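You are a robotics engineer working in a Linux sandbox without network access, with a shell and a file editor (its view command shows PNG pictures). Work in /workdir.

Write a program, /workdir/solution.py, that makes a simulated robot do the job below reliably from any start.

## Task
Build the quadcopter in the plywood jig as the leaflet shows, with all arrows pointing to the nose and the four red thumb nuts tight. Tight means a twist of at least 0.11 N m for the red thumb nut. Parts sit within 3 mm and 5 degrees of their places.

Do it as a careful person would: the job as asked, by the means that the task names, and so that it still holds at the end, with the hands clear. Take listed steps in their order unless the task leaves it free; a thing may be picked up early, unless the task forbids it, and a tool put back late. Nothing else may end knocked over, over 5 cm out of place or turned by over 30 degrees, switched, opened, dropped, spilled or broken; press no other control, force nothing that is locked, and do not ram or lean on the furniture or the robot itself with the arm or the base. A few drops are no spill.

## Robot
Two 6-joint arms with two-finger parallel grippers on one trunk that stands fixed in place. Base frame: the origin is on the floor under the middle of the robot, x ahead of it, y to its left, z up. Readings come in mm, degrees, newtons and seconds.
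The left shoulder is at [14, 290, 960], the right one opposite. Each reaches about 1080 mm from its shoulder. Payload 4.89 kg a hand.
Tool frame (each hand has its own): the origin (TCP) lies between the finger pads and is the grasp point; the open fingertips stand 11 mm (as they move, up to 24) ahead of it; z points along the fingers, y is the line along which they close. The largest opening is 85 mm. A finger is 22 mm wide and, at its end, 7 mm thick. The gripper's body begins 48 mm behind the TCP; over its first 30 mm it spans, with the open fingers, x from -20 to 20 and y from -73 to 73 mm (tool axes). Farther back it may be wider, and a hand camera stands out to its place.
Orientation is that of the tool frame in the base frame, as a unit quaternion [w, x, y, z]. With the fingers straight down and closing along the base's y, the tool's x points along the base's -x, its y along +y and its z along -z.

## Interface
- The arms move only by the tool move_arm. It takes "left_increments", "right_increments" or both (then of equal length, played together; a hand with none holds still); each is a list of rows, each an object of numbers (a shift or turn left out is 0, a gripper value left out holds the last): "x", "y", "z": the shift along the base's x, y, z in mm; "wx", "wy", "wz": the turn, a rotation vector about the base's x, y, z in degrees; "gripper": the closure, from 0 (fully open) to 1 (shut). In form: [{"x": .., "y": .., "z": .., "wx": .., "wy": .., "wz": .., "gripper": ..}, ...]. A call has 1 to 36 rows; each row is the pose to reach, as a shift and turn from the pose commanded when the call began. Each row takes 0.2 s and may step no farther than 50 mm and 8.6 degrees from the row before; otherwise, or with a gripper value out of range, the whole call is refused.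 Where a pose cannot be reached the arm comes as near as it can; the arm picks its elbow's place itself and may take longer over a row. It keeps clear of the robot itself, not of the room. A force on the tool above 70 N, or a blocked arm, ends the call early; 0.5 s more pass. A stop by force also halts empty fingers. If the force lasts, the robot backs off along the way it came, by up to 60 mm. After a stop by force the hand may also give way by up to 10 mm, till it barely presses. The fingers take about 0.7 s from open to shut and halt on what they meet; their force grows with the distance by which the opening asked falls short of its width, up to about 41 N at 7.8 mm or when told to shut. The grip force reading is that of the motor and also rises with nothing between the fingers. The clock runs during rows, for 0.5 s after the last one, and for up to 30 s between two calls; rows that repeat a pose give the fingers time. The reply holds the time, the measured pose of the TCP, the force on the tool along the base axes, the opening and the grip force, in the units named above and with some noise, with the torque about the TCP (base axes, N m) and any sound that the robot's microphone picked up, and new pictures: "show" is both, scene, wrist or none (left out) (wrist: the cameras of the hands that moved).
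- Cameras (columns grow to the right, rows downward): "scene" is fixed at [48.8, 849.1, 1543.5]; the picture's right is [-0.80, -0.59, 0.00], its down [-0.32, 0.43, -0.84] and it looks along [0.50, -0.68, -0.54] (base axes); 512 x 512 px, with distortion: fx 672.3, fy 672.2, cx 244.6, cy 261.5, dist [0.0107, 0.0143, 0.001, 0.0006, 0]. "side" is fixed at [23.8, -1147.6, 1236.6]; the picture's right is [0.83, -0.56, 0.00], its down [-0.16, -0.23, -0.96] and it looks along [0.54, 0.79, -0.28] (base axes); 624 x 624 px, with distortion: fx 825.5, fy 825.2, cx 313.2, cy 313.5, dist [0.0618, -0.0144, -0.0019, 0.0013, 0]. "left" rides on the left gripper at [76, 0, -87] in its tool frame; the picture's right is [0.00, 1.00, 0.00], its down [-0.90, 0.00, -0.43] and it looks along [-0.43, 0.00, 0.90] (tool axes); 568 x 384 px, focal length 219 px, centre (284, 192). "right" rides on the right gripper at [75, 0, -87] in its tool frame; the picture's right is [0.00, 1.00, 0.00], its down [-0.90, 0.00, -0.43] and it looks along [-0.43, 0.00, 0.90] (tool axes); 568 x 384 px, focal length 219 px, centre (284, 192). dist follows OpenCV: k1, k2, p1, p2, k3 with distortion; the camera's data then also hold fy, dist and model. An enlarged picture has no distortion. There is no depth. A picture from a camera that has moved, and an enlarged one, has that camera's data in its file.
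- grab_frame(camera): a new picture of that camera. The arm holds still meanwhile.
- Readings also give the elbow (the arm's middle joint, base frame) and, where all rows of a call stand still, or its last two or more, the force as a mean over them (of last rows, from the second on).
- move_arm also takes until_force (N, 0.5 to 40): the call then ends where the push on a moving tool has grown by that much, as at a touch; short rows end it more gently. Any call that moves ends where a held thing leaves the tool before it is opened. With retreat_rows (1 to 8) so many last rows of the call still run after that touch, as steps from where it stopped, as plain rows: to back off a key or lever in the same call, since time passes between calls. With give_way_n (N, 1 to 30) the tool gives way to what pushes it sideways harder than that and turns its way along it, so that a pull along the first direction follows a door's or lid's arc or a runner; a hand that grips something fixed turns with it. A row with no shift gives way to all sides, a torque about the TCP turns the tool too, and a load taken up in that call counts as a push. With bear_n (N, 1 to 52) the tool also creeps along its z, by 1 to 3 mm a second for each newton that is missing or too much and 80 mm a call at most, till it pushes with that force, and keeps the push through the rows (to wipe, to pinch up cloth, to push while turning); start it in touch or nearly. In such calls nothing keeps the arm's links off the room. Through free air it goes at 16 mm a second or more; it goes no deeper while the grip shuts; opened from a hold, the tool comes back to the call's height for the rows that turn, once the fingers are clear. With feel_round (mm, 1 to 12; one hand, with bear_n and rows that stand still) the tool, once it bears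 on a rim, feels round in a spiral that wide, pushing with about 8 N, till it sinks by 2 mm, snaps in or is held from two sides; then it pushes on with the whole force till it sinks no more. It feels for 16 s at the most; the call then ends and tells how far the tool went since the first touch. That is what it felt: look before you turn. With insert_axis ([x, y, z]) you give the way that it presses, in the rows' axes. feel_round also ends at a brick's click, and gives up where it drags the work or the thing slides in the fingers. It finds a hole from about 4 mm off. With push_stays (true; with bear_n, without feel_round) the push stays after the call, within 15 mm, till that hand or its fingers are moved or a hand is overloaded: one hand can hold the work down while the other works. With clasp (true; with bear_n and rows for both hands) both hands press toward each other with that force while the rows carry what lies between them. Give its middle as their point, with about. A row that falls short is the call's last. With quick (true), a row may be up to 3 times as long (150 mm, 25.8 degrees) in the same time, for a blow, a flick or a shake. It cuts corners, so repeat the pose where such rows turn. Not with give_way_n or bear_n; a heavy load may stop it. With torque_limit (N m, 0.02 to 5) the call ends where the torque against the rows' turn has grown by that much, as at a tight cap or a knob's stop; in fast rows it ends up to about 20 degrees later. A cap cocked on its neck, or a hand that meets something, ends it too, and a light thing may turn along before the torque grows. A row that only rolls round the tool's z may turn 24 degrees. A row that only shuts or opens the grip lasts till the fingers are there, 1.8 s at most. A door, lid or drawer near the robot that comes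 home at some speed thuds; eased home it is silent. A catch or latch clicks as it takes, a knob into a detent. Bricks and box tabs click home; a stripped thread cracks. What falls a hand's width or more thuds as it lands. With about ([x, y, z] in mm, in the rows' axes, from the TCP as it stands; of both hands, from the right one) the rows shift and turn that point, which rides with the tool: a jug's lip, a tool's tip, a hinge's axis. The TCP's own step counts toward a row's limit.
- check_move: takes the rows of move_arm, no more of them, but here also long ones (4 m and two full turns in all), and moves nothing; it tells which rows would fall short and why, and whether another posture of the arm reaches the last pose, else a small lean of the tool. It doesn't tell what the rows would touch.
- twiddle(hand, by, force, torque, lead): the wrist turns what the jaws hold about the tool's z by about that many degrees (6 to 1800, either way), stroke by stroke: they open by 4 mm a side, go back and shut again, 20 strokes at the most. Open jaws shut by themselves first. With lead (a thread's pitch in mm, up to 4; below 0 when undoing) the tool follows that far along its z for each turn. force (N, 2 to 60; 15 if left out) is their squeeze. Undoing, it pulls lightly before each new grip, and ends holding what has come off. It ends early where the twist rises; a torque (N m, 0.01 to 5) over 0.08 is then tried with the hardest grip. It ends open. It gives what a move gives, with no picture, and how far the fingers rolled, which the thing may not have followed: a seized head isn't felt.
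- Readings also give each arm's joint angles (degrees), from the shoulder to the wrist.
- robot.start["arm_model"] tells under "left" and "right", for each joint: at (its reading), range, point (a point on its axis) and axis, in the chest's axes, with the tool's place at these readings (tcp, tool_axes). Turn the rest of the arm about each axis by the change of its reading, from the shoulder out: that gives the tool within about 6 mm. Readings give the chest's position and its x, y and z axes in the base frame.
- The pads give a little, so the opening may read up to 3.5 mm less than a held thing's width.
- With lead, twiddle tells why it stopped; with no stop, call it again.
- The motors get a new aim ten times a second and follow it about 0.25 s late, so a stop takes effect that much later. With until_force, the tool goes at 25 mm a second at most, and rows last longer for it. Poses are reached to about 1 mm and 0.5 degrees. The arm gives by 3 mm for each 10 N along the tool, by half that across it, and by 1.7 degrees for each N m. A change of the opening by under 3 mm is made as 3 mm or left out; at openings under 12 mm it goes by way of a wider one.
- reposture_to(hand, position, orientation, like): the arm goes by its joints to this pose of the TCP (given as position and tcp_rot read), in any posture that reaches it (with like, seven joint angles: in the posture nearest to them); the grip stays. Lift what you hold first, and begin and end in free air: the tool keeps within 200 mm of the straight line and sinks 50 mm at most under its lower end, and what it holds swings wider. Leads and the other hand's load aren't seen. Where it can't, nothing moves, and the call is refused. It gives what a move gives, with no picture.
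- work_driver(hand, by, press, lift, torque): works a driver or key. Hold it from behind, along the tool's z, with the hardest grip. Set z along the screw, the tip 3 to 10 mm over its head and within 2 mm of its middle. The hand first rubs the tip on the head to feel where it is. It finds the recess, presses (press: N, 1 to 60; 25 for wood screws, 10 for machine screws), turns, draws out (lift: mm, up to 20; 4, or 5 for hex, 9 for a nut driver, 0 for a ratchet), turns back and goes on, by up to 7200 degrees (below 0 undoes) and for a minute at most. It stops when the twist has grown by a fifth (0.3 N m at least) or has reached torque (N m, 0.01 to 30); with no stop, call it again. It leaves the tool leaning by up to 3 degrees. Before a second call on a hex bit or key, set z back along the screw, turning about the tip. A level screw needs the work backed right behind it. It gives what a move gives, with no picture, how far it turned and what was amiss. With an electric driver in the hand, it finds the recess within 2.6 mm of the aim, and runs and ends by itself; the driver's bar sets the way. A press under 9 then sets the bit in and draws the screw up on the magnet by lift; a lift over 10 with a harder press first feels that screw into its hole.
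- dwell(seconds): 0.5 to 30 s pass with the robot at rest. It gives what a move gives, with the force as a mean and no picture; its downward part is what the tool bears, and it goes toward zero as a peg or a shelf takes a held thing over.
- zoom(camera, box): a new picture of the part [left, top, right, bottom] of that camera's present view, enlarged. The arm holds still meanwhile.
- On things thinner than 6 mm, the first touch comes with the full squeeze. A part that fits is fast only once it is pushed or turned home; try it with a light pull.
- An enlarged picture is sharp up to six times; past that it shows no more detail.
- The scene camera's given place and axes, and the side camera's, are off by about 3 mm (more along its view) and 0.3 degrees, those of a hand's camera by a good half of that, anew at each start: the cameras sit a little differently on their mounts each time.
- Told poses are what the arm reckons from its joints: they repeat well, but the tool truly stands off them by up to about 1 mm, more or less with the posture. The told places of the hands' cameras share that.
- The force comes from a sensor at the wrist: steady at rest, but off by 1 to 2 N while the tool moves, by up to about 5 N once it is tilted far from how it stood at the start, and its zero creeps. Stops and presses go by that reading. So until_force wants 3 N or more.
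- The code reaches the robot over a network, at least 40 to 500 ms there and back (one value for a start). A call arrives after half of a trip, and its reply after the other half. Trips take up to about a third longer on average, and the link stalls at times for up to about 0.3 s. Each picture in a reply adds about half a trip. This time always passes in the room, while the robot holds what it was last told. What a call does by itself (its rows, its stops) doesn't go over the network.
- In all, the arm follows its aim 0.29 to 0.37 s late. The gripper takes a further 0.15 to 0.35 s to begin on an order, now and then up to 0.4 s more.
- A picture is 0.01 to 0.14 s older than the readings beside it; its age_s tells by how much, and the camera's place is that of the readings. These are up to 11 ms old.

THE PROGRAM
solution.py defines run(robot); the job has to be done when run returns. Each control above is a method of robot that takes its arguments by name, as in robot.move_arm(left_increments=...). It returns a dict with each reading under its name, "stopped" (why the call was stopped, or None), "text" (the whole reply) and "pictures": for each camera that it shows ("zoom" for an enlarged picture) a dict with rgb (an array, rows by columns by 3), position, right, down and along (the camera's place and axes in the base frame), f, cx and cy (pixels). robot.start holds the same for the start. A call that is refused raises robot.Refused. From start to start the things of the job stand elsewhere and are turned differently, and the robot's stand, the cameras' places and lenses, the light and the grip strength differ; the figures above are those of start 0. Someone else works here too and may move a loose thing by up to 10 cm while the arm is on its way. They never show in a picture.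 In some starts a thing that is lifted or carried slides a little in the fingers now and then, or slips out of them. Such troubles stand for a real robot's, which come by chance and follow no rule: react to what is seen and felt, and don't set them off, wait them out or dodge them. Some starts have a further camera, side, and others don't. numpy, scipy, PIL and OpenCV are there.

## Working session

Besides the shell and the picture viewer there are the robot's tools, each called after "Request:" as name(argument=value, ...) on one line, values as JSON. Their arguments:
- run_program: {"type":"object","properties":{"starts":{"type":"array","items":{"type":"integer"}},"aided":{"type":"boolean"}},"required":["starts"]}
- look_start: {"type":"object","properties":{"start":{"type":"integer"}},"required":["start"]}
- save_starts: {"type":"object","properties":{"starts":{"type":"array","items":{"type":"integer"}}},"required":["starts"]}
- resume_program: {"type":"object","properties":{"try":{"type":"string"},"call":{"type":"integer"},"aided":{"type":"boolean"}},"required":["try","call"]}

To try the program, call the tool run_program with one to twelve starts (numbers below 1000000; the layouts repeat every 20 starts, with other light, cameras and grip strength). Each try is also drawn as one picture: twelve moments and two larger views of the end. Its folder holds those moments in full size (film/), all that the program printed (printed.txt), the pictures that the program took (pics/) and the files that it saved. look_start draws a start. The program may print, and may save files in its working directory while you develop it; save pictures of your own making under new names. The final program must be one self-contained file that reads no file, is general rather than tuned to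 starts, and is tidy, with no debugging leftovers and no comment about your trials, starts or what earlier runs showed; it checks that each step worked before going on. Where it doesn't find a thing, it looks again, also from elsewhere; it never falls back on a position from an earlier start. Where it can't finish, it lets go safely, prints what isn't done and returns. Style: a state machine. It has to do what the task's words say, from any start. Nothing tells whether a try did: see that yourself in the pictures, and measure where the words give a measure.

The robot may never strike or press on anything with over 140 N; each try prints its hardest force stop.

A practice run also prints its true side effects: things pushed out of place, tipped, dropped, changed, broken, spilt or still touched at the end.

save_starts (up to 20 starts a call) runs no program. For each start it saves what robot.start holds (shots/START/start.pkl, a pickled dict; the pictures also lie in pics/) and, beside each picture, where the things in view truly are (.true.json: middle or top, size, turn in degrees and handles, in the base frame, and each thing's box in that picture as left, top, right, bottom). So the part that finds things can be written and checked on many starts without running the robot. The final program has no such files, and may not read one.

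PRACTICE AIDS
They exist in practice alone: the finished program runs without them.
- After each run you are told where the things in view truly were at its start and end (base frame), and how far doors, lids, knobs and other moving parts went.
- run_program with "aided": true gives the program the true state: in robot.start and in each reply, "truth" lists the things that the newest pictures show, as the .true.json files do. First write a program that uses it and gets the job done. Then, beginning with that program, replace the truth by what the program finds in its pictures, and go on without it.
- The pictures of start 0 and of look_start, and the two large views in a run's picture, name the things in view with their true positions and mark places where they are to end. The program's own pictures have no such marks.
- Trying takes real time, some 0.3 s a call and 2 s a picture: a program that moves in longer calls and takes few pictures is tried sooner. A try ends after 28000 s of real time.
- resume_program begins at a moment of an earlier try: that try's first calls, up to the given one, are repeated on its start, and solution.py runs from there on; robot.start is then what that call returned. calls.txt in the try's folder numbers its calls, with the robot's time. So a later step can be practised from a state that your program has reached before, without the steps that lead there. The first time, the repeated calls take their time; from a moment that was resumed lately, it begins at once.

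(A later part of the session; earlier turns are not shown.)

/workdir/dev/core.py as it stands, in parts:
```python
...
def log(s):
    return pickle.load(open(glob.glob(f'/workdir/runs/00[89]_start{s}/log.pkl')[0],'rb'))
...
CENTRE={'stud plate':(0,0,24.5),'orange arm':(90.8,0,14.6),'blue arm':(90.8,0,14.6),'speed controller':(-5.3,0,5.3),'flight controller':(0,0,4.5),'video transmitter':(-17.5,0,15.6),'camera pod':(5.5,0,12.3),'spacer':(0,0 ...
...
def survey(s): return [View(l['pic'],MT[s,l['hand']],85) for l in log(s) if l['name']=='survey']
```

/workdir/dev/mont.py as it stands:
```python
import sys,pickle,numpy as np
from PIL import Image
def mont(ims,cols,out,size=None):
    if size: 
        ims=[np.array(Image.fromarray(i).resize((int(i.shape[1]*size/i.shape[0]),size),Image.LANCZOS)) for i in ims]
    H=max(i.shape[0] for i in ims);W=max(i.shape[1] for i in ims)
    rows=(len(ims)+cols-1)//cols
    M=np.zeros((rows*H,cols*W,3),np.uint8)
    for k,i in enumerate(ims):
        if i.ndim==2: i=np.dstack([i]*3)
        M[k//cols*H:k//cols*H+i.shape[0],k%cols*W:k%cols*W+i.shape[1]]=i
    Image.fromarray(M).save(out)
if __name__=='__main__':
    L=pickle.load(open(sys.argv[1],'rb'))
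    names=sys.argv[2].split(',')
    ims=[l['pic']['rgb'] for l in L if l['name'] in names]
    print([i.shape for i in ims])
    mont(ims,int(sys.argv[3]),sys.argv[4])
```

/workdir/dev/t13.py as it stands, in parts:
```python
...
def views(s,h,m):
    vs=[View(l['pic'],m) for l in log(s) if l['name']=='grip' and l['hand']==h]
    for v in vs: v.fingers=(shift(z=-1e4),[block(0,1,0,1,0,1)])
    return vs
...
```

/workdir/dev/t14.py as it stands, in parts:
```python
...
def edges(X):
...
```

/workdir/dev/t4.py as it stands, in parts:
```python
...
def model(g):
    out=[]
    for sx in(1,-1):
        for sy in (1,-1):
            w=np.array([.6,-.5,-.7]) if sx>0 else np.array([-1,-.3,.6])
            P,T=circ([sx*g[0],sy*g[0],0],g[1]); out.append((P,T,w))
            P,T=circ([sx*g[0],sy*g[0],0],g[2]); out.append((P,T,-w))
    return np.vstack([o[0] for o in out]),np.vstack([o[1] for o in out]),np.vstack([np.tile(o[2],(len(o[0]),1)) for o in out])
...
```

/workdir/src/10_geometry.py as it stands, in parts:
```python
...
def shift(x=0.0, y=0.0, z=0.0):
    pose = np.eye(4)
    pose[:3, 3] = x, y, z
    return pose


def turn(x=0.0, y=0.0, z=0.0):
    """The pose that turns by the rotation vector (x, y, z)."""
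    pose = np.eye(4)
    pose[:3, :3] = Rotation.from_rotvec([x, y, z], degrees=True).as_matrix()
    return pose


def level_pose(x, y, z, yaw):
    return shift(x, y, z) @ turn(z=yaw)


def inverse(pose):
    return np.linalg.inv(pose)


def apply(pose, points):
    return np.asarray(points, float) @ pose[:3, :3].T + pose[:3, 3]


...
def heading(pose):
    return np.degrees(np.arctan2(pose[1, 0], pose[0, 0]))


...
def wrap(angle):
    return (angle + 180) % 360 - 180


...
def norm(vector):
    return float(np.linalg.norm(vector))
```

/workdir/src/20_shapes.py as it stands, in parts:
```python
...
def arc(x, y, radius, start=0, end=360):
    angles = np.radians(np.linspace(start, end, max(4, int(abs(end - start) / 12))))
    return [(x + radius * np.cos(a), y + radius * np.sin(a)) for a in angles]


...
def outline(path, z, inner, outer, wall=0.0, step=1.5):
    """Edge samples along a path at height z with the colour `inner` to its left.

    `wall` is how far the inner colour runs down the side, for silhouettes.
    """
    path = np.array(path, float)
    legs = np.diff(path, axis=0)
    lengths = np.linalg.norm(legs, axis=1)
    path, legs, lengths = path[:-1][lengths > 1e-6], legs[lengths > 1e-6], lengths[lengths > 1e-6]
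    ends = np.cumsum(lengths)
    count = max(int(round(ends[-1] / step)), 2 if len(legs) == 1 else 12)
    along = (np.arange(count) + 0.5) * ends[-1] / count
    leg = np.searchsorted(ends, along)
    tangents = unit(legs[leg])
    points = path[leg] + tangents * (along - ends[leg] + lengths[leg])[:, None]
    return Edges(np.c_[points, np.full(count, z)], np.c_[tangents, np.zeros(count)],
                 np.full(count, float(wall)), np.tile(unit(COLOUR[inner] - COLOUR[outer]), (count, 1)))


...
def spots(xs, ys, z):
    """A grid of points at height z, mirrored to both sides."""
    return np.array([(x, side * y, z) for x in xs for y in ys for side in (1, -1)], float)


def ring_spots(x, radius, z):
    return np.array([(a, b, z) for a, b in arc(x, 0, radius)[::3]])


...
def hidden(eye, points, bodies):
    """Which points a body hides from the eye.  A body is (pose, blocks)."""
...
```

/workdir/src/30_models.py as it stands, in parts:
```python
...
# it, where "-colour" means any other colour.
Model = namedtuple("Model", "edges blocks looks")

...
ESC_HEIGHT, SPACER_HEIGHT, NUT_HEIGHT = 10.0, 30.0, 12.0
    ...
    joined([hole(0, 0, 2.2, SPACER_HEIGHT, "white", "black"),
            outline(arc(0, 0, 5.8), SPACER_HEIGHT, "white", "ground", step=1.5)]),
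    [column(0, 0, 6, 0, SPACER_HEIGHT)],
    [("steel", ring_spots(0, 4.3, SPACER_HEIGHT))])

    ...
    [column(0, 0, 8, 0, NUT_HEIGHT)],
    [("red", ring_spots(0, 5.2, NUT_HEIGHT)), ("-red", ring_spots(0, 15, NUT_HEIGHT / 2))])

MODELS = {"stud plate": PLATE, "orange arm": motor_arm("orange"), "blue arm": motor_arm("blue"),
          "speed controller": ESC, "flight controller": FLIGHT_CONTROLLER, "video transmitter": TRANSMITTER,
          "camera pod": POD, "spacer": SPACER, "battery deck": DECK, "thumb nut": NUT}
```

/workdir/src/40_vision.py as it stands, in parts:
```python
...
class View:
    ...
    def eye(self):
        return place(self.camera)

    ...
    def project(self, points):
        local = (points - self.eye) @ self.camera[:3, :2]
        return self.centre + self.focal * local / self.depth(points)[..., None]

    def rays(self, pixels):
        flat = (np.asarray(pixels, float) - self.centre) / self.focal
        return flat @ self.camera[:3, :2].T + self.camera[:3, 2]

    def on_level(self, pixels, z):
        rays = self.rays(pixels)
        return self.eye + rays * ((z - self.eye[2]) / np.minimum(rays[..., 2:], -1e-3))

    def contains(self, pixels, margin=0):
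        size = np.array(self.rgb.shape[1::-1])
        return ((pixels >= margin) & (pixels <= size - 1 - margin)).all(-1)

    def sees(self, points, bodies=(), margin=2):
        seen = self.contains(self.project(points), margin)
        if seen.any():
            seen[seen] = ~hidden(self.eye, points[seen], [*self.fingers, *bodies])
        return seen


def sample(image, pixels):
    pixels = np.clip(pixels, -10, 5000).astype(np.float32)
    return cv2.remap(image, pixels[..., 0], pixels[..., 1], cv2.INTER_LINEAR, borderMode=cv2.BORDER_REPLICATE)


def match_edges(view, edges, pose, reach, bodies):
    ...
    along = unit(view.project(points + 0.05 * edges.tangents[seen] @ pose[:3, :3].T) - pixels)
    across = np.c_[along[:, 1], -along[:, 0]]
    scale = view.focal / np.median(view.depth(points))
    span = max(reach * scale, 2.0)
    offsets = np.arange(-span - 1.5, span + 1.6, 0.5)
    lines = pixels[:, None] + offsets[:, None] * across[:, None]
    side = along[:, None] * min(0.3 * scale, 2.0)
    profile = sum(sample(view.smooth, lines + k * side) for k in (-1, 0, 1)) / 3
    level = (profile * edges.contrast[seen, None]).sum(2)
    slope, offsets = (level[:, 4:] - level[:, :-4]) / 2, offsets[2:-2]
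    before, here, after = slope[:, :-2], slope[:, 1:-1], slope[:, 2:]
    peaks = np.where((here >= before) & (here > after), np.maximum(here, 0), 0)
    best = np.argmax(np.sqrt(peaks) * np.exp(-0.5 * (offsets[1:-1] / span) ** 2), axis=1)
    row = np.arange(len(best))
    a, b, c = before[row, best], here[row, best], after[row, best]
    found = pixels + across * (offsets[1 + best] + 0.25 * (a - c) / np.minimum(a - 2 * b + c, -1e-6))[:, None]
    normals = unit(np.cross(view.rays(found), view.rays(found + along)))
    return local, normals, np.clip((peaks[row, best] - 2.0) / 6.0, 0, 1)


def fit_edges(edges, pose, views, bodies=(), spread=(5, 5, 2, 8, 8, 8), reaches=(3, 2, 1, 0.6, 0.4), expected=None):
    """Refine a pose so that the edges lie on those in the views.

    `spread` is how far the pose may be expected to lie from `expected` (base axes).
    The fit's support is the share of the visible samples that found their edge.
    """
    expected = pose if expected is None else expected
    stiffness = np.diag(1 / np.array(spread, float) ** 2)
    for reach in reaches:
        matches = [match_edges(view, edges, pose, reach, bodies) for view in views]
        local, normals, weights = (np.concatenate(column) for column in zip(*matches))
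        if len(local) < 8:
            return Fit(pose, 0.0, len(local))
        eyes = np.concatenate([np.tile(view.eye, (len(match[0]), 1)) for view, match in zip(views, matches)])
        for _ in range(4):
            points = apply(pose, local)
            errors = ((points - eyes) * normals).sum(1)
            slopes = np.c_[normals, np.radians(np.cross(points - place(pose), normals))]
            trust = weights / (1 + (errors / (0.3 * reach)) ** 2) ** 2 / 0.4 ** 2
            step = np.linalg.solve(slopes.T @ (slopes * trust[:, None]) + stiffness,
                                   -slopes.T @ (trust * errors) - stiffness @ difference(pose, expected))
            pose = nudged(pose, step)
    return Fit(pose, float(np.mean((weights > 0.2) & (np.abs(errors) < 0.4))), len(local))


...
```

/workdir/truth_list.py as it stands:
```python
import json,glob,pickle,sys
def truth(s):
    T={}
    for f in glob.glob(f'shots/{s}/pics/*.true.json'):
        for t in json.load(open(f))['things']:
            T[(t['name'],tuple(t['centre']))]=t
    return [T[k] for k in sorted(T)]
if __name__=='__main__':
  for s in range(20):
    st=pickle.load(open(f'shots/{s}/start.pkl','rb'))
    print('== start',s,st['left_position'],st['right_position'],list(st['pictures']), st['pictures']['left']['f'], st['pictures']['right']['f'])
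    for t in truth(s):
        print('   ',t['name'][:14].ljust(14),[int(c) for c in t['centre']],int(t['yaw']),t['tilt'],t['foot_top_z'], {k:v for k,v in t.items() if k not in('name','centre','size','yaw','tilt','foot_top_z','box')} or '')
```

```bash
cd /workdir; cat > src/45_finding.py <<'E'
# ---------------------------------------------------------------- finding things by their colours

BENCH_TINT = np.array([0.865, 1.0, 0.915])
# A colour's hue, that hue's tolerance and its least strength, with the bench as grey.
HUES = {"red": (0, 17, 0.7), "orange": (-45, 14, 0.6), "yellow": (-74, 15, 0.6), "gold": (-68, 16, 0.55),
        "green": (-142, 25, 0.5), "blue": (127, 22, 0.4), "purple": (55, 22, 0.35), "wood": (-38, 20, 0.22)}
UNSEEN = 0.3

Match = namedtuple("Match", "score pose")


def ramp(values, zero, one):
    return np.clip((values - zero) / (one - zero), 0, 1).astype(np.float32)


class Colours:
    """For each pixel of a view, how well it shows each named colour (0 to 1)."""

    def __init__(self, view):
        self.view = view
        logs = np.log((view.smooth + 4) / self.bench_colour(view))
        self.red, self.blue = logs[..., 0] - logs[..., 1], logs[..., 2] - logs[..., 1]
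        self.light = logs.max(2)
        self.maps = {}
        rows, columns = np.mgrid[2:view.rgb.shape[0]:4, 2:view.rgb.shape[1]:4]
        far = view.eye + 400 * view.rays(np.c_[columns.ravel(), rows.ravel()])
        free = ~hidden(view.eye, far, view.fingers).reshape(rows.shape)
        self.free = cv2.resize(free.astype(np.float32), view.rgb.shape[1::-1])

    @staticmethod
    def bench_colour(view):
        """The bench's colour in this picture, estimated where too little of it shows."""
        pixels = view.smooth[::5, ::5].reshape(-1, 3) + 4
        bright = pixels[pixels[:, 1] > 0.5 * np.percentile(pixels[:, 1], 85)]
        tint = np.log(bright / bright[:, 1:2] / BENCH_TINT)
        bench = bright[(np.abs(tint[:, 0]) < 0.07) & (np.abs(tint[:, 2]) < 0.11)]
        return np.median(bench, axis=0) if len(bench) > 0.08 * len(pixels) else BENCH_TINT * np.median(bright[:, 1])

    def __getitem__(self, name):
        if name not in self.maps:
            self.maps[name] = 1 - self[name[1:]] if name.startswith("-") else self.classify(name)
        return self.maps[name]

    def classify(self, name):
        strength = np.hypot(self.red, self.blue)
        if name == "black":
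            return ramp(self.light, -0.5, -0.85)
        if name == "bench":
            return ramp(strength, 0.15, 0.09) * self["-black"]
        if name in HUES:
            hue, tolerance, least = HUES[name]
            off_hue = np.abs(wrap(np.degrees(np.arctan2(self.blue, self.red)) - hue))
            shade = ramp(strength, 0.9, 0.65) * self["-black"] if name == "wood" else ramp(self.light, -1.35, -1.1)
            return ramp(off_hue, 1.5 * tolerance, 0.8 * tolerance) * ramp(strength, 0.7 * least, 1.1 * least) * shade
        neutral = ramp(np.hypot(self.red - 0.14, self.blue - 0.09), 0.17, 0.1)
        if name == "white":
            return neutral * ramp(self.light, -0.25, 0.05)
        return neutral * self["-black"] * (ramp(self.light, 0.35, 0.1) if name == "grey" else 1)


def plan_view(colours, name, xs, ys, z):
    """How well each cell of a level grid at height z shows a colour, in the given views."""
    points = np.stack(np.meshgrid(xs, ys, [z], indexing="ij"), -1)[:, :, 0]
    total, weight = np.full(points.shape[:2], 1e-3 * UNSEEN, np.float32), np.full(points.shape[:2], 1e-3, np.float32)
    for shades in colours:
        view = shades.view
        pixels = view.project(points)
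        seen = sample(shades.free, pixels) * view.contains(pixels)
        blur = 0.35 * (xs[1] - xs[0]) * view.focal / max(view.eye[2] - z, 50)
        total += seen * sample(cv2.GaussianBlur(shades[name], (0, 0), blur), pixels)
        weight += seen
    return total / weight


def match_looks(model, colours, low, high, z, cell):
    """For each cell between two corners, the best score and heading of an upright model there."""
    middle = np.r_[np.concatenate([points for _, points in model.looks])[:, :2].mean(0), 0].round()
    looks = [(name, points - middle) for name, points in model.looks]
    radius = max(np.hypot(points[:, 0], points[:, 1]).max() for _, points in looks)
    border = int(radius / cell) + 2
    size = np.maximum(np.ceil((np.asarray(high) - low) / cell).astype(int), 1)
    xs, ys = (low[k] + cell * np.arange(-border, size[k] + border) for k in (0, 1))
    levels = {(name, level) for name, points in looks for level in points[:, 2]}
    plans = {(name, level): plan_view(colours, name, xs, ys, z + level) for name, level in levels}
    yaws = [0] if model.round else np.linspace(0, 360, int(min(4.5 * radius / cell, 180)), endpoint=False)
    best, best_yaw = np.zeros(size, np.float32), np.zeros(size)
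    for yaw in yaws:
        score = np.ones(size, np.float32)
        for name, points in looks:
            cells = np.rint(apply(turn(z=yaw), points)[:, :2] / cell).astype(int) + border
            score *= sum(plans[name, level][i:i + size[0], j:j + size[1]]
                         for (i, j), level in zip(cells, points[:, 2])) / len(points)
        best_yaw[score > best] = yaw
        best = np.maximum(best, score)

    def pose_at(i, j):
        return level_pose(low[0] + cell * i, low[1] + cell * j, z, best_yaw[i, j]) @ shift(*-middle)

    return best ** (1 / len(looks)), pose_at, middle


def search(model, colours, low, high, z, most=1):
    """The best few places of a model, between two corners of the bench and about height z."""
    size = np.ptp(np.concatenate([points for _, points in model.looks])[:, 0])
    coarse = np.clip(size / 14, 1.0, 4.0)
    scores, pose_at, middle = match_looks(model, colours, np.asarray(low, float), high, z, coarse)
    matches = []
    for _ in range(most):
        i, j = np.unravel_index(np.argmax(scores), scores.shape)
        if scores[i, j] < 0.35:
            break
        centre = apply(pose_at(i, j), middle)[:2]
        cv2.circle(scores, (int(j), int(i)), int(max(12, size / 5) / coarse), 0, -1)
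        fine, fine_pose_at, _ = match_looks(model, colours, centre - 1.5 * coarse, centre + 1.6 * coarse, z, coarse / 2.5)
        matches.append(Match(float(fine.max()), fine_pose_at(*np.unravel_index(np.argmax(fine), fine.shape))))
    return sorted(matches, key=lambda match: -match.score)

E
python - <<'E'
s=open('/workdir/src/30_models.py').read()
s=s.replace('Model = namedtuple("Model", "edges blocks looks")','Model = namedtuple("Model", "edges blocks looks round", defaults=[False])')
s=s.replace('''[("steel", ring_spots(0, 4.3, SPACER_HEIGHT))])''','''[("steel", ring_spots(0, 4.3, SPACER_HEIGHT)), ("pit", spots((0,), (0,), SPACER_HEIGHT))], round=True)''')
s=s.replace('''("-red", ring_spots(0, 15, NUT_HEIGHT / 2))])''','''("-red", ring_spots(0, 15, NUT_HEIGHT / 2)),
     ("pit", spots((0,), (0,), NUT_HEIGHT))], round=True)''')
open('/workdir/src/30_models.py','w').write(s)
s=open('/workdir/src/45_finding.py').read()
s=s.replace('''        if name == "bench":''','''        if name == "pit":
            width = 2 * int(4 * self.view.focal / (self.view.eye[2] - BOARD_LEVEL)) + 1
            disc = cv2.getStructuringElement(cv2.MORPH_ELLIPSE, (width, width))
            depth = cv2.morphologyEx(self.light.astype(np.float32), cv2.MORPH_BLACKHAT, disc)
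            return ramp(cv2.dilate(depth, np.ones((width // 3, width // 3))), 0.15, 0.5)
        if name == "bench":''')
s=s.replace('UNSEEN = 0.3','UNSEEN = 0.3\nBOARD_LEVEL = 752.0  # first guess at the height of the jig\'s board')
open('/workdir/src/45_finding.py','w').write(s)
E
cat > dev/t26.py <<'E'
from core import *
from collections import defaultdict
PO=pickle.load(open('dev/poses.pkl','rb')); R=defaultdict(lambda:([],[]))
Z={'stud plate':753,'orange arm':756,'blue arm':756,'battery deck':754}
kinds=sys.argv[1].split(',') if len(sys.argv)>1 else list(MODELS)
for s in range(20):
    vs=survey(s); J=PO[s][0][1]; t=time.time(); best=defaultdict(float)
    for i in range(0,14,2):
        col=[Colours(v) for v in vs[i:i+2]]
        pts=np.vstack([v.on_level(np.array([[0,0],[567,0],[0,383],[567,383]]),750) for v in vs[i:i+2]])
        for k in kinds:
            m=MODELS[k]; n={'spacer':8,'thumb nut':6,'orange arm':3,'blue arm':3}.get(k,2)
            for sc,p in search(m,col,pts.min(0)[:2],pts.max(0)[:2],Z.get(k,740),n):
                c=apply(p,CENTRE[k]); cj=apply(inverse(J),c)
                if cj[0]>205 or cj[0]<-340 or cj[1]>455 or cj[1]<-430 or (cj[0]<-150 and cj[1]<145): continue
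                d=[(norm((c-apply(q,CENTRE[k]))[:2]),j,abs(wrap(heading(p)-heading(q)))) for j,(kk,q,_) in enumerate(PO[s]) if kk==k]; d,j,a=min(d)
                if m.round: a=0
                if k=='battery deck': a=min(a,180-a)
                if d<(14 if k in Z else 5) and a<12: best[j]=max(best[j],sc)
                else: R[k][1].append((round(sc,2),s,i,int(cj[0]),int(cj[1]),int(d),int(a)))
    for j,(k,q,_) in enumerate(PO[s]):
        if k in kinds: R[k][0].append((round(best[j],2),s))
    if s==0: print(time.time()-t)
for k,(a,b) in R.items(): print(k,'true',sorted(a)[:6],'med',sorted(a)[len(a)//2][0],'\n    false',len(b),sorted(b)[::-1][:5])
E
time python dev/t26.py
```

```text
8.574434757232666
stud plate true [(0.87, 6), (0.95, 11), (0.96, 10), (0.97, 0), (0.98, 1), (0.98, 3)] med 0.99 
    false 135 [(0.76, 18, 8, 33, 41, 57, 5), (0.76, 8, 8, 83, 166, 48, 78), (0.75, 1, 10, -52, 156, 30, 37), (0.74, 9, 4, -8, 197, 27, 141), (0.74, 7, 12, -76, 38, 36, 71)]
orange arm true [(0.89, 4), (0.9, 19), (0.91, 3), (0.91, 9), (0.91, 14), (0.92, 2)] med 0.96 
    false 240 [(0.63, 8, 6, 151, -240, 23, 178), (0.62, 9, 6, 149, -232, 22, 179), (0.62, 6, 6, 85, -278, 13, 175), (0.61, 16, 4, -34, -256, 13, 179), (0.61, 11, 6, 85, -275, 79, 10)]
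speed controller true [(0.0, 8), (0.92, 11), (0.93, 3), (0.99, 0), (0.99, 5), (0.99, 6)] med 0.99 
    false 221 [(0.93, 5, 8, 48, 176, 5, 1), (0.85, 15, 8, 18, 338, 151, 14), (0.83, 14, 4, 22, 189, 28, 0), (0.83, 11, 10, 41, 174, 24, 119), (0.83, 11, 4, 35, 173, 27, 22)]
video transmitter true [(0.97, 19), (0.99, 4), (0.99, 6), (0.99, 9), (0.99, 13), (1.0, 0)] med 1.0 
    false 158 [(0.99, 14, 10, 40, 373, 26, 89), (0.98, 14, 8, 41, 374, 28, 92), (0.96, 1, 10, -42, 415, 5, 2), (0.92, 18, 8, 42, 375, 3, 12), (0.91, 0, 6, 139, 288, 10, 8)]
camera pod true [(0.93, 2), (0.99, 11), (0.99, 17), (0.99, 18), (1.0, 0), (1.0, 1)] med 1.0 
    false 219 [(1.0, 18, 6, 45, 294, 13, 13), (1.0, 18, 6, 45, 291, 16, 17), (1.0, 13, 8, 39, 432, 11, 3), (1.0, 13, 8, 36, 437, 5, 3), (1.0, 2, 6, 50, 272, 5, 5)]
spacer true [(0.0, 2), (1.0, 0), (1.0, 0), (1.0, 0), (1.0, 0), (1.0, 1)] med 1.0 
    false 546 [(1.0, 19, 10, 16, 11, 162, 0), (1.0, 19, 10, 15, 22, 166, 0), (1.0, 19, 8, 11, 19, 169, 0), (1.0, 19, 8, 1, 2, 173, 0), (1.0, 19, 6, 66, -17, 104, 0)]
battery deck true [(0.9, 14), (0.91, 4), (0.92, 17), (0.97, 0), (0.97, 2), (0.97, 10)] med 1.0 
    false 144 [(0.61, 7, 2, -53, 61, 271, 2), (0.6, 14, 4, -43, 208, 138, 0), (0.58, 6, 4, -98, 339, 28, 41), (0.58, 1, 4, -100, 349, 27, 43), (0.57, 16, 4, -99, 350, 25, 44)]
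thumb nut true [(1.0, 0), (1.0, 0), (1.0, 1), (1.0, 1), (1.0, 2), (1.0, 2)] med 1.0 
    false 468 [(1.0, 19, 8, 175, 359, 139, 0), (1.0, 19, 8, 153, 280, 139, 0), (1.0, 19, 6, 155, 277, 142, 0), (1.0, 18, 8, 159, 365, 200, 0), (1.0, 18, 8, 114, 365, 199, 0)]
blue arm true [(0.89, 11), (0.92, 6), (0.93, 0), (0.95, 5), (0.95, 5), (0.95, 9)] med 0.97 
    false 219 [(0.57, 18, 4, 44, -311, 62, 177), (0.57, 15, 6, 16, 372, 642, 35), (0.56, 14, 4, 22, -309, 62, 178), (0.56, 13, 4, 85, 245, 487, 149), (0.56, 7, 4, 38, -322, 63, 176)]
flight controller true [(0.0, 6), (0.71, 2), (0.98, 5), (0.98, 9), (0.98, 12), (0.99, 0)] med 1.0 
    false 104 [(0.97, 6, 6, 151, 216, 4, 177), (0.96, 3, 0, 157, -43, 2, 173), (0.95, 17, 8, 145, 261, 2, 179), (0.95, 14, 6, 149, 266, 1, 179), (0.94, 9, 12, -242, 194, 1, 179)]
real	2m49.678s
user	2m49.204s
sys	0m0.811s
```

```bash
cd /workdir; python - <<'E'
s=open('src/40_vision.py').read()
s=s.replace('''    level = (profile * edges.contrast[seen, None]).sum(2)
    slope, offsets = (level[:, 4:] - level[:, :-4]) / 2, offsets[2:-2]
''','''    change, offsets, contrast = (profile[:, 4:] - profile[:, :-4]) / 2, offsets[2:-2], edges.contrast[seen, None]
    slope = np.where(contrast.any(2), (change * contrast).sum(2), np.linalg.norm(change, axis=2))
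''')
s=s.replace('''reaches=(3, 2, 1, 0.6, 0.4), expected=None):''','''reaches=(3, 2, 1, 0.6, 0.4),
              expected=None, axes=np.eye(3)):''')
s=s.replace('''    stiffness = np.diag(1 / np.array(spread, float) ** 2)
''','''    frame = np.kron(np.eye(2), axes)
    stiffness = frame @ np.diag(1 / np.array(spread, float) ** 2) @ frame.T
''')
s=s.replace("from `expected` (base axes).","from `expected`, along and about `axes`.")
open('src/40_vision.py','w').write(s)
s=open('src/20_shapes.py').read()
s=s.replace('''    `wall` is how far the inner colour runs down the side, for silhouettes.''','''    `wall` is how far the inner colour runs down the side, for silhouettes.  With the same
    colour on both sides, any step in colour counts.''')
open('src/20_shapes.py','w').write(s)
s=open('src/30_models.py').read()
s=s.replace('''outline(arc(0, 0, 5.8), SPACER_HEIGHT, "white", "ground", step=1.5)]''','''outline(arc(0, 0, 5.8), SPACER_HEIGHT, "grey", "grey", step=1.5)]''')
s=s.replace('''("pit", spots((0,), (0,), SPACER_HEIGHT))], round=True)''','''("pit", spots((0,), (0,), SPACER_HEIGHT)),
     ("-steel", ring_spots(0, 11, SPACER_HEIGHT)), ("-black", ring_spots(0, 11, SPACER_HEIGHT))], round=True)''')
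open('src/30_models.py','w').write(s)
E
cat >> src/45_finding.py <<'E'

def looks_score(model, pose, colours, bodies=()):
    """How well the views show the model's colours at this pose (0 to 1)."""
    score = 1.0
    for name, points in model.looks:
        points = apply(pose, points)
        total, count = 0.1 * UNSEEN, 0.1
        for shades in colours:
            seen = shades.view.sees(points, bodies)
            total += sample(shades[name], shades.view.project(points)[None])[0][seen].sum()
            count += seen.sum()
        score *= total / count
    return score ** (1 / len(model.looks))


def refine(kind, pose, colours, bench_level):
    """Measure a loose part near a rough pose.  Gives a Match whose score joins edges and colours."""
    model, views = MODELS[kind], [shades.view for shades in colours]
    if kind in LONG_PARTS:
        guesses, spread, reaches = [pose], (8, 8, 8, 5, 5, 4), (4, 3, 2, 1.5, 1, 0.6, 0.4)
    else:
        turns = (0, 180) if kind == "flight controller" else (0,)
        guesses, spread, reaches = [pose @ turn(z=a) for a in turns], (3, 3, 0.3, 0.1, 0.1, 6), (2, 1.5, 1, 0.6, 0.4)
    fit = max((fit_edges(model.edges, guess, views, spread=spread, reaches=reaches) for guess in guesses),
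              key=lambda fit: fit.support)
    shown = min(1.0, fit.count / (0.6 * len(model.edges.points)))
    return Match(float(looks_score(model, fit.pose, colours) * np.sqrt(fit.support * shown)), fit.pose)


def detect(kind, colours, low, high, bench_level, most):
    """Upright parts of one kind between two corners of the bench."""
    rough = search(MODELS[kind], colours, low, high, bench_level + LONG_PARTS.get(kind, 0), most)
    return [refine(kind, match.pose, colours, bench_level) for match in rough if match.score > 0.6]

E
python - <<'E'
s=open('/workdir/src/30_models.py').read()
s=s.rstrip('\n')+'''
COUNTS = {kind: 1 for kind in MODELS} | {"orange arm": 2, "blue arm": 2, "spacer": 4, "thumb nut": 4}
# These may lie on a tray, a ledge or a slant: their usual height over the bench.
LONG_PARTS = {"stud plate": 13, "orange arm": 16, "blue arm": 16, "battery deck": 14}

'''
open('/workdir/src/30_models.py','w').write(s)
E
cat > dev/t27.py <<'E'
from core import *
from collections import defaultdict
from multiprocessing import Pool
cv2.setNumThreads(1)
PO=pickle.load(open('dev/poses.pkl','rb'))
kinds=sys.argv[1].split(',') if len(sys.argv)>1 else list(MODELS)
def one(s):
    vs=survey(s); out=[]
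    for i in range(0,14,2):
        col=[Colours(v) for v in vs[i:i+2]]
        pts=np.vstack([v.on_level(np.array([[0,0],[567,0],[0,383],[567,383]]),750) for v in vs[i:i+2]])
        for k in kinds: out+=[(k,i,m) for m in detect(k,col,pts.min(0)[:2],pts.max(0)[:2],740,COUNTS[k]+1+3*(k=='spacer'))]
    return out
D=Pool(2).map(one,range(20)); pickle.dump([[(k,i,*m) for k,i,m in d] for d in D],open('dev/det.pkl','wb'))
R=defaultdict(lambda:([],[],[]))
for s in range(20):
    J=PO[s][0][1]
    for k in kinds:
        ms=sorted([m for kk,i,m in D[s] if kk==k],key=lambda m:-m.score); keep=[]
        for m in ms:
            c=apply(m.pose,CENTRE[k]); cj=apply(inverse(J),c)
            if cj[0]>205 or cj[0]<-340 or cj[1]>455 or cj[1]<-430 or (cj[0]<-150 and cj[1]<145): continue
            if all(norm(c-apply(q.pose,CENTRE[k]))>15 for q in keep): keep.append(m)
        if len(keep)<COUNTS[k]: print('missing',s,k)
        for n,m in enumerate(keep):
            c=apply(m.pose,CENTRE[k]); cj=apply(inverse(J),c)
            d,a=min((norm(c-apply(q,CENTRE[k])),abs(wrap(heading(m.pose)-heading(q)))) for kk,q,_ in PO[s] if kk==k)
            a=0 if MODELS[k].round else min(a,180-a) if 'deck' in k else a
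            e=(round(m.score,2),s,int(cj[0]),int(cj[1]),round(d,1),round(float(a),1))
            if n<COUNTS[k]:
                R[k][0].append(e)
                if (d>2.5 or a>2) and not (k=='thumb nut' and d>20): R[k][2].append(e)
            else: R[k][1].append(e)
for k,(a,b,c) in R.items(): print(k,'kept',[e[:2] for e in sorted(a)[:4]],'med',sorted(a)[len(a)//2][0],'| rest',[e[:4] for e in sorted(b)[::-1][:3]],'\n    off',c)
E
time OMP_NUM_THREADS=1 python dev/t27.py
```

```text
stud plate kept [(0.81, 8), (0.83, 14), (0.85, 4), (0.85, 6)] med 0.91 | rest [(0.54, 2, -76, 332), (0.53, 8, -77, 334), (0.43, 10, 5, 42)] 
    off [(0.87, 3, 2, 157, 2.5, 0.2)]
orange arm kept [(0.7, 4), (0.78, 2), (0.81, 15), (0.82, 16)] med 0.9 | rest [(0.3, 6, 86, -277), (0.27, 11, 85, -275), (0.26, 16, -36, -251)] 
    off [(0.85, 0, 85, -246, 2.7, 0.3), (0.78, 2, 86, -246, 2.7, 0.3), (0.87, 3, -43, -246, 3.2, 0.2), (0.91, 4, 2, -271, 3.5, 0.1), (0.7, 4, 162, -320, 7.4, 0.1), (0.89, 7, 99, -258, 2.9, 0.1), (0.9, 13, 137, -189, 2.8, 0.0), (0.9, 14, 151, -284, 5.4, 0.1), (0.83, 16, -36, -269, 4.4, 0.2), (0.82, 16, 93, -261, 3.5, 0.4)]
blue arm kept [(0.77, 15), (0.8, 19), (0.82, 6), (0.83, 7)] med 0.87 | rest [(0.37, 11, 158, -268)] 
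    off [(0.89, 0, 151, -260, 4.7, 0.2), (0.86, 2, -108, -246, 3.1, 0.5), (0.91, 6, 166, -137, 5.3, 0.1), (0.84, 12, 116, -337, 4.1, 0.0), (0.85, 13, 42, -282, 4.9, 0.2), (0.92, 14, 20, -246, 3.4, 0.1), (0.91, 14, -108, -246, 2.6, 0.5), (0.89, 16, 29, -265, 3.8, 0.5), (0.86, 16, -100, -274, 3.1, 0.5)]
speed controller kept [(0.18, 8), (0.66, 3), (0.81, 11), (0.9, 12)] med 0.92 | rest [(0.42, 14, 20, 187), (0.31, 15, 19, 339), (0.31, 2, 37, 186)] 
    off [(0.18, 8, 43, 189, 14.1, 86.8), (0.93, 13, 61, 217, 2.6, 0.4), (0.91, 15, 41, 187, 3.0, 0.5)]
flight controller kept [(0.61, 2), (0.76, 13), (0.79, 4), (0.79, 9)] med 0.89 | rest [(0.3, 1, 65, 285), (0.28, 10, 179, 199), (0.26, 10, 196, 217)] 
    off [(0.83, 5, 127, 176, 3.0, 0.2)]
video transmitter kept [(0.55, 5), (0.58, 13), (0.73, 19), (0.74, 17)] med 0.85 | rest [(0.71, 14, 42, 373), (0.61, 3, 79, 386), (0.37, 7, 65, 407)] 
    off [(0.55, 5, 4, 410, 4.6, 1.8), (0.58, 13, 60, 368, 2.7, 0.4)]
camera pod kept [(0.52, 0), (0.83, 2), (0.85, 11), (0.9, 5)] med 0.95 | rest [(0.49, 18, 44, 293), (0.4, 3, 40, 203), (0.36, 6, 45, 161)] 
    off [(0.96, 10, 36, 305, 2.7, 0.4)]
spacer kept [(0.53, 2), (0.67, 7), (0.67, 17), (0.72, 0)] med 0.91 | rest [(0.57, 19, 13, -297), (0.53, 19, -3, -301), (0.53, 14, 133, 275)] 
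    off [(0.97, 11, 159, 54, 2.8, 0.0)]
battery deck kept [(0.89, 2), (0.9, 5), (0.9, 19), (0.91, 3)] med 0.94 | rest [(0.25, 7, -49, 57), (0.23, 14, -39, 211)] 
    off []
thumb nut kept [(0.4, 7), (0.68, 19), (0.71, 10), (0.72, 11)] med 0.83 | rest [(0.41, 6, 142, -426), (0.4, 9, 127, -419), (0.39, 13, 0, -419)] 
    off [(0.83, 5, 151, 83, 2.9, 0.0)]
real	1m44.750s
user	3m11.060s
sys	0m0.598s
```

```bash
cd /workdir; ls; ls src dev runs; wc -l src/*; cat src/10_geometry.py src/20_shapes.py
```

```text
dev
pics
runs
shots
solution.py
src
start0
truth_list.py
v
dev:
cal1.npy
cal2.pkl
cal8.pkl
colours.pkl
core.py
det.pkl
e1.py
e2.py
e3.py
e4.py
geo.py
gripX.pkl
jigs.pkl
mk.sh
mont.py
mounts.pkl
pieces.py
poses.pkl
t1.py
t10.py
t11.py
t12.py
t13.py
t14.py
t15.py
t16.py
t17.py
t18.py
t19.py
t2.py
t20.py
t21.py
t22.py
t23.py
t24.py
t25.py
t26.py
t27.py
t3.py
t4.py
t5.py
t6.py
t7.py
t8.py
t9.py
xlib.py

runs:
002_start1
003_start1
004_start7
005_start7
006_start1
007_start2
008_start0
008_start1
008_start16
008_start17
008_start2
008_start3
008_start4
008_start5
008_start6
008_start8
009_start10
009_start11
009_start12
009_start13
009_start14
009_start15
009_start18
009_start19
009_start7
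009_start9

src:
10_geometry.py
20_shapes.py
30_models.py
40_vision.py
45_finding.py
   83 src/10_geometry.py
  104 src/20_shapes.py
  163 src/30_models.py
  135 src/40_vision.py
  157 src/45_finding.py
  642 total
"""Build the quadcopter in its jig.

Lengths are in mm and angles in degrees.  A pose is a 4x4 matrix.  Each part has its own
frame: origin on its underside, x toward the nose (for an arm: toward the motor), z up.
"""
import itertools
from collections import namedtuple

import cv2
import numpy as np
from scipy.spatial.transform import Rotation

# ---------------------------------------------------------------- poses

UP = np.array([0.0, 0.0, 1.0])


def shift(x=0.0, y=0.0, z=0.0):
    pose = np.eye(4)
    pose[:3, 3] = x, y, z
    return pose


def turn(x=0.0, y=0.0, z=0.0):
    """The pose that turns by the rotation vector (x, y, z)."""
    pose = np.eye(4)
    pose[:3, :3] = Rotation.from_rotvec([x, y, z], degrees=True).as_matrix()
    return pose


def level_pose(x, y, z, yaw):
    return shift(x, y, z) @ turn(z=yaw)


def inverse(pose):
    return np.linalg.inv(pose)


def apply(pose, points):
    return np.asarray(points, float) @ pose[:3, :3].T + pose[:3, 3]


def place(pose):
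    return pose[:3, 3]


def rotation_vector(pose):
    return Rotation.from_matrix(pose[:3, :3]).as_rotvec(degrees=True)


def nudged(pose, step):
    """The pose shifted by step[:3] and turned about its own origin by step[3:]."""
    result = turn(*step[3:]) @ pose
    result[:3, 3] = place(pose) + step[:3]
    return result


def difference(pose, origin):
    """The step for which nudged(origin, step) is pose."""
    return np.r_[place(pose) - place(origin), rotation_vector(pose @ inverse(origin))]


def heading(pose):
    return np.degrees(np.arctan2(pose[1, 0], pose[0, 0]))


def lean(pose):
    """The angle between the pose's z and the vertical."""
    return np.degrees(np.arccos(np.clip(pose[2, 2], -1, 1)))


def wrap(angle):
    return (angle + 180) % 360 - 180


def unit(vectors):
    vectors = np.asarray(vectors, float)
    return vectors / np.maximum(np.linalg.norm(vectors, axis=-1, keepdims=True), 1e-9)


def norm(vector):
    return float(np.linalg.norm(vector))

# ---------------------------------------------------------------- shapes

COLOUR = {name: np.array(rgb, float) for name, rgb in {
    "black": (25, 26, 30), "grey": (95, 95, 102), "white": (200, 200, 200),
    "ground": (140, 140, 110), "wood": (165, 130, 85), "orange": (205, 95, 30),
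    "blue": (35, 80, 165), "yellow": (200, 165, 30), "gold": (175, 130, 35),
    "purple": (75, 35, 115), "green": (25, 100, 45), "red": (165, 25, 25)}.items()}

Edges = namedtuple("Edges", "points tangents walls contrast")


def arc(x, y, radius, start=0, end=360):
    angles = np.radians(np.linspace(start, end, max(4, int(abs(end - start) / 12))))
    return [(x + radius * np.cos(a), y + radius * np.sin(a)) for a in angles]


def rectangle(x0, x1, y0, y1):
    return [(x1, y0), (x1, y1), (x0, y1), (x0, y0), (x1, y0)]


def rounded(x, y, radius):
    """A rectangle about the origin with half sides x and y and round corners."""
    a, b = x - radius, y - radius
    return mirrored(arc(a, b, radius, 0, 90) + arc(-a, b, radius, 90, 180))


def arrow(tail, neck, tip, shaft, head):
    return mirrored([(tip, 0), (neck, head), (neck, shaft), (tail, shaft)])


def mirrored(left_half):
    """A closed outline from its left half, which runs from the nose to the tail."""
    return left_half + [(x, -y) for x, y in reversed(left_half)] + left_half[:1]


def corners(x, y):
    return [(x, y), (-x, y), (-x, -y), (x, -y)]


def outline(path, z, inner, outer, wall=0.0, step=1.5):
    """Edge samples along a path at height z with the colour `inner` to its left.

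    `wall` is how far the inner colour runs down the side, for silhouettes.  With the same
    colour on both sides, any step in colour counts.
    """
    path = np.array(path, float)
    legs = np.diff(path, axis=0)
    lengths = np.linalg.norm(legs, axis=1)
    path, legs, lengths = path[:-1][lengths > 1e-6], legs[lengths > 1e-6], lengths[lengths > 1e-6]
    ends = np.cumsum(lengths)
    count = max(int(round(ends[-1] / step)), 2 if len(legs) == 1 else 12)
    along = (np.arange(count) + 0.5) * ends[-1] / count
    leg = np.searchsorted(ends, along)
    tangents = unit(legs[leg])
    points = path[leg] + tangents * (along - ends[leg] + lengths[leg])[:, None]
    return Edges(np.c_[points, np.full(count, z)], np.c_[tangents, np.zeros(count)],
                 np.full(count, float(wall)), np.tile(unit(COLOUR[inner] - COLOUR[outer]), (count, 1)))


def hole(x, y, radius, z, around, within, wall=0.0):
    return outline(arc(x, y, radius, 360, 0), z, around, within, wall, step=1.0)


def flanks(left_path, z, inner, outer, wall=0.0):
    """An open outline on the left side, running tailward, and its mirror image."""
    right_path = [(x, -y) for x, y in reversed(left_path)]
    return joined([outline(path, z, inner, outer, wall) for path in (left_path, right_path)])


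def joined(pieces):
    return Edges(*(np.concatenate(column) for column in zip(*pieces)))


def spots(xs, ys, z):
    """A grid of points at height z, mirrored to both sides."""
    return np.array([(x, side * y, z) for x in xs for y in ys for side in (1, -1)], float)


def ring_spots(x, radius, z):
    return np.array([(a, b, z) for a, b in arc(x, 0, radius)[::3]])


def block(x0, x1, y0, y1, z0, z1):
    return [[x0, y0, z0], [x1, y1, z1]]


def column(x, y, radius, z0, z1):
    return block(x - radius, x + radius, y - radius, y + radius, z0, z1)


def hidden(eye, points, bodies):
    """Which points a body hides from the eye.  A body is (pose, blocks)."""
    result = np.zeros(len(points), bool)
    for pose, blocks in bodies:
        local = inverse(pose)
        start = apply(local, eye)
        rays = apply(local, points) - start
        rays[np.abs(rays) < 1e-9] = 1e-9
        crossings = (np.asarray(blocks)[:, :, None, :] - start) / rays
        enter, leave = crossings.min(1).max(2), crossings.max(1).min(2)
        short_of_point = 1 - 0.5 / np.linalg.norm(rays, axis=1)
        result |= ((enter < leave) & (enter < short_of_point) & (leave > 0)).any(0)
    return result
```

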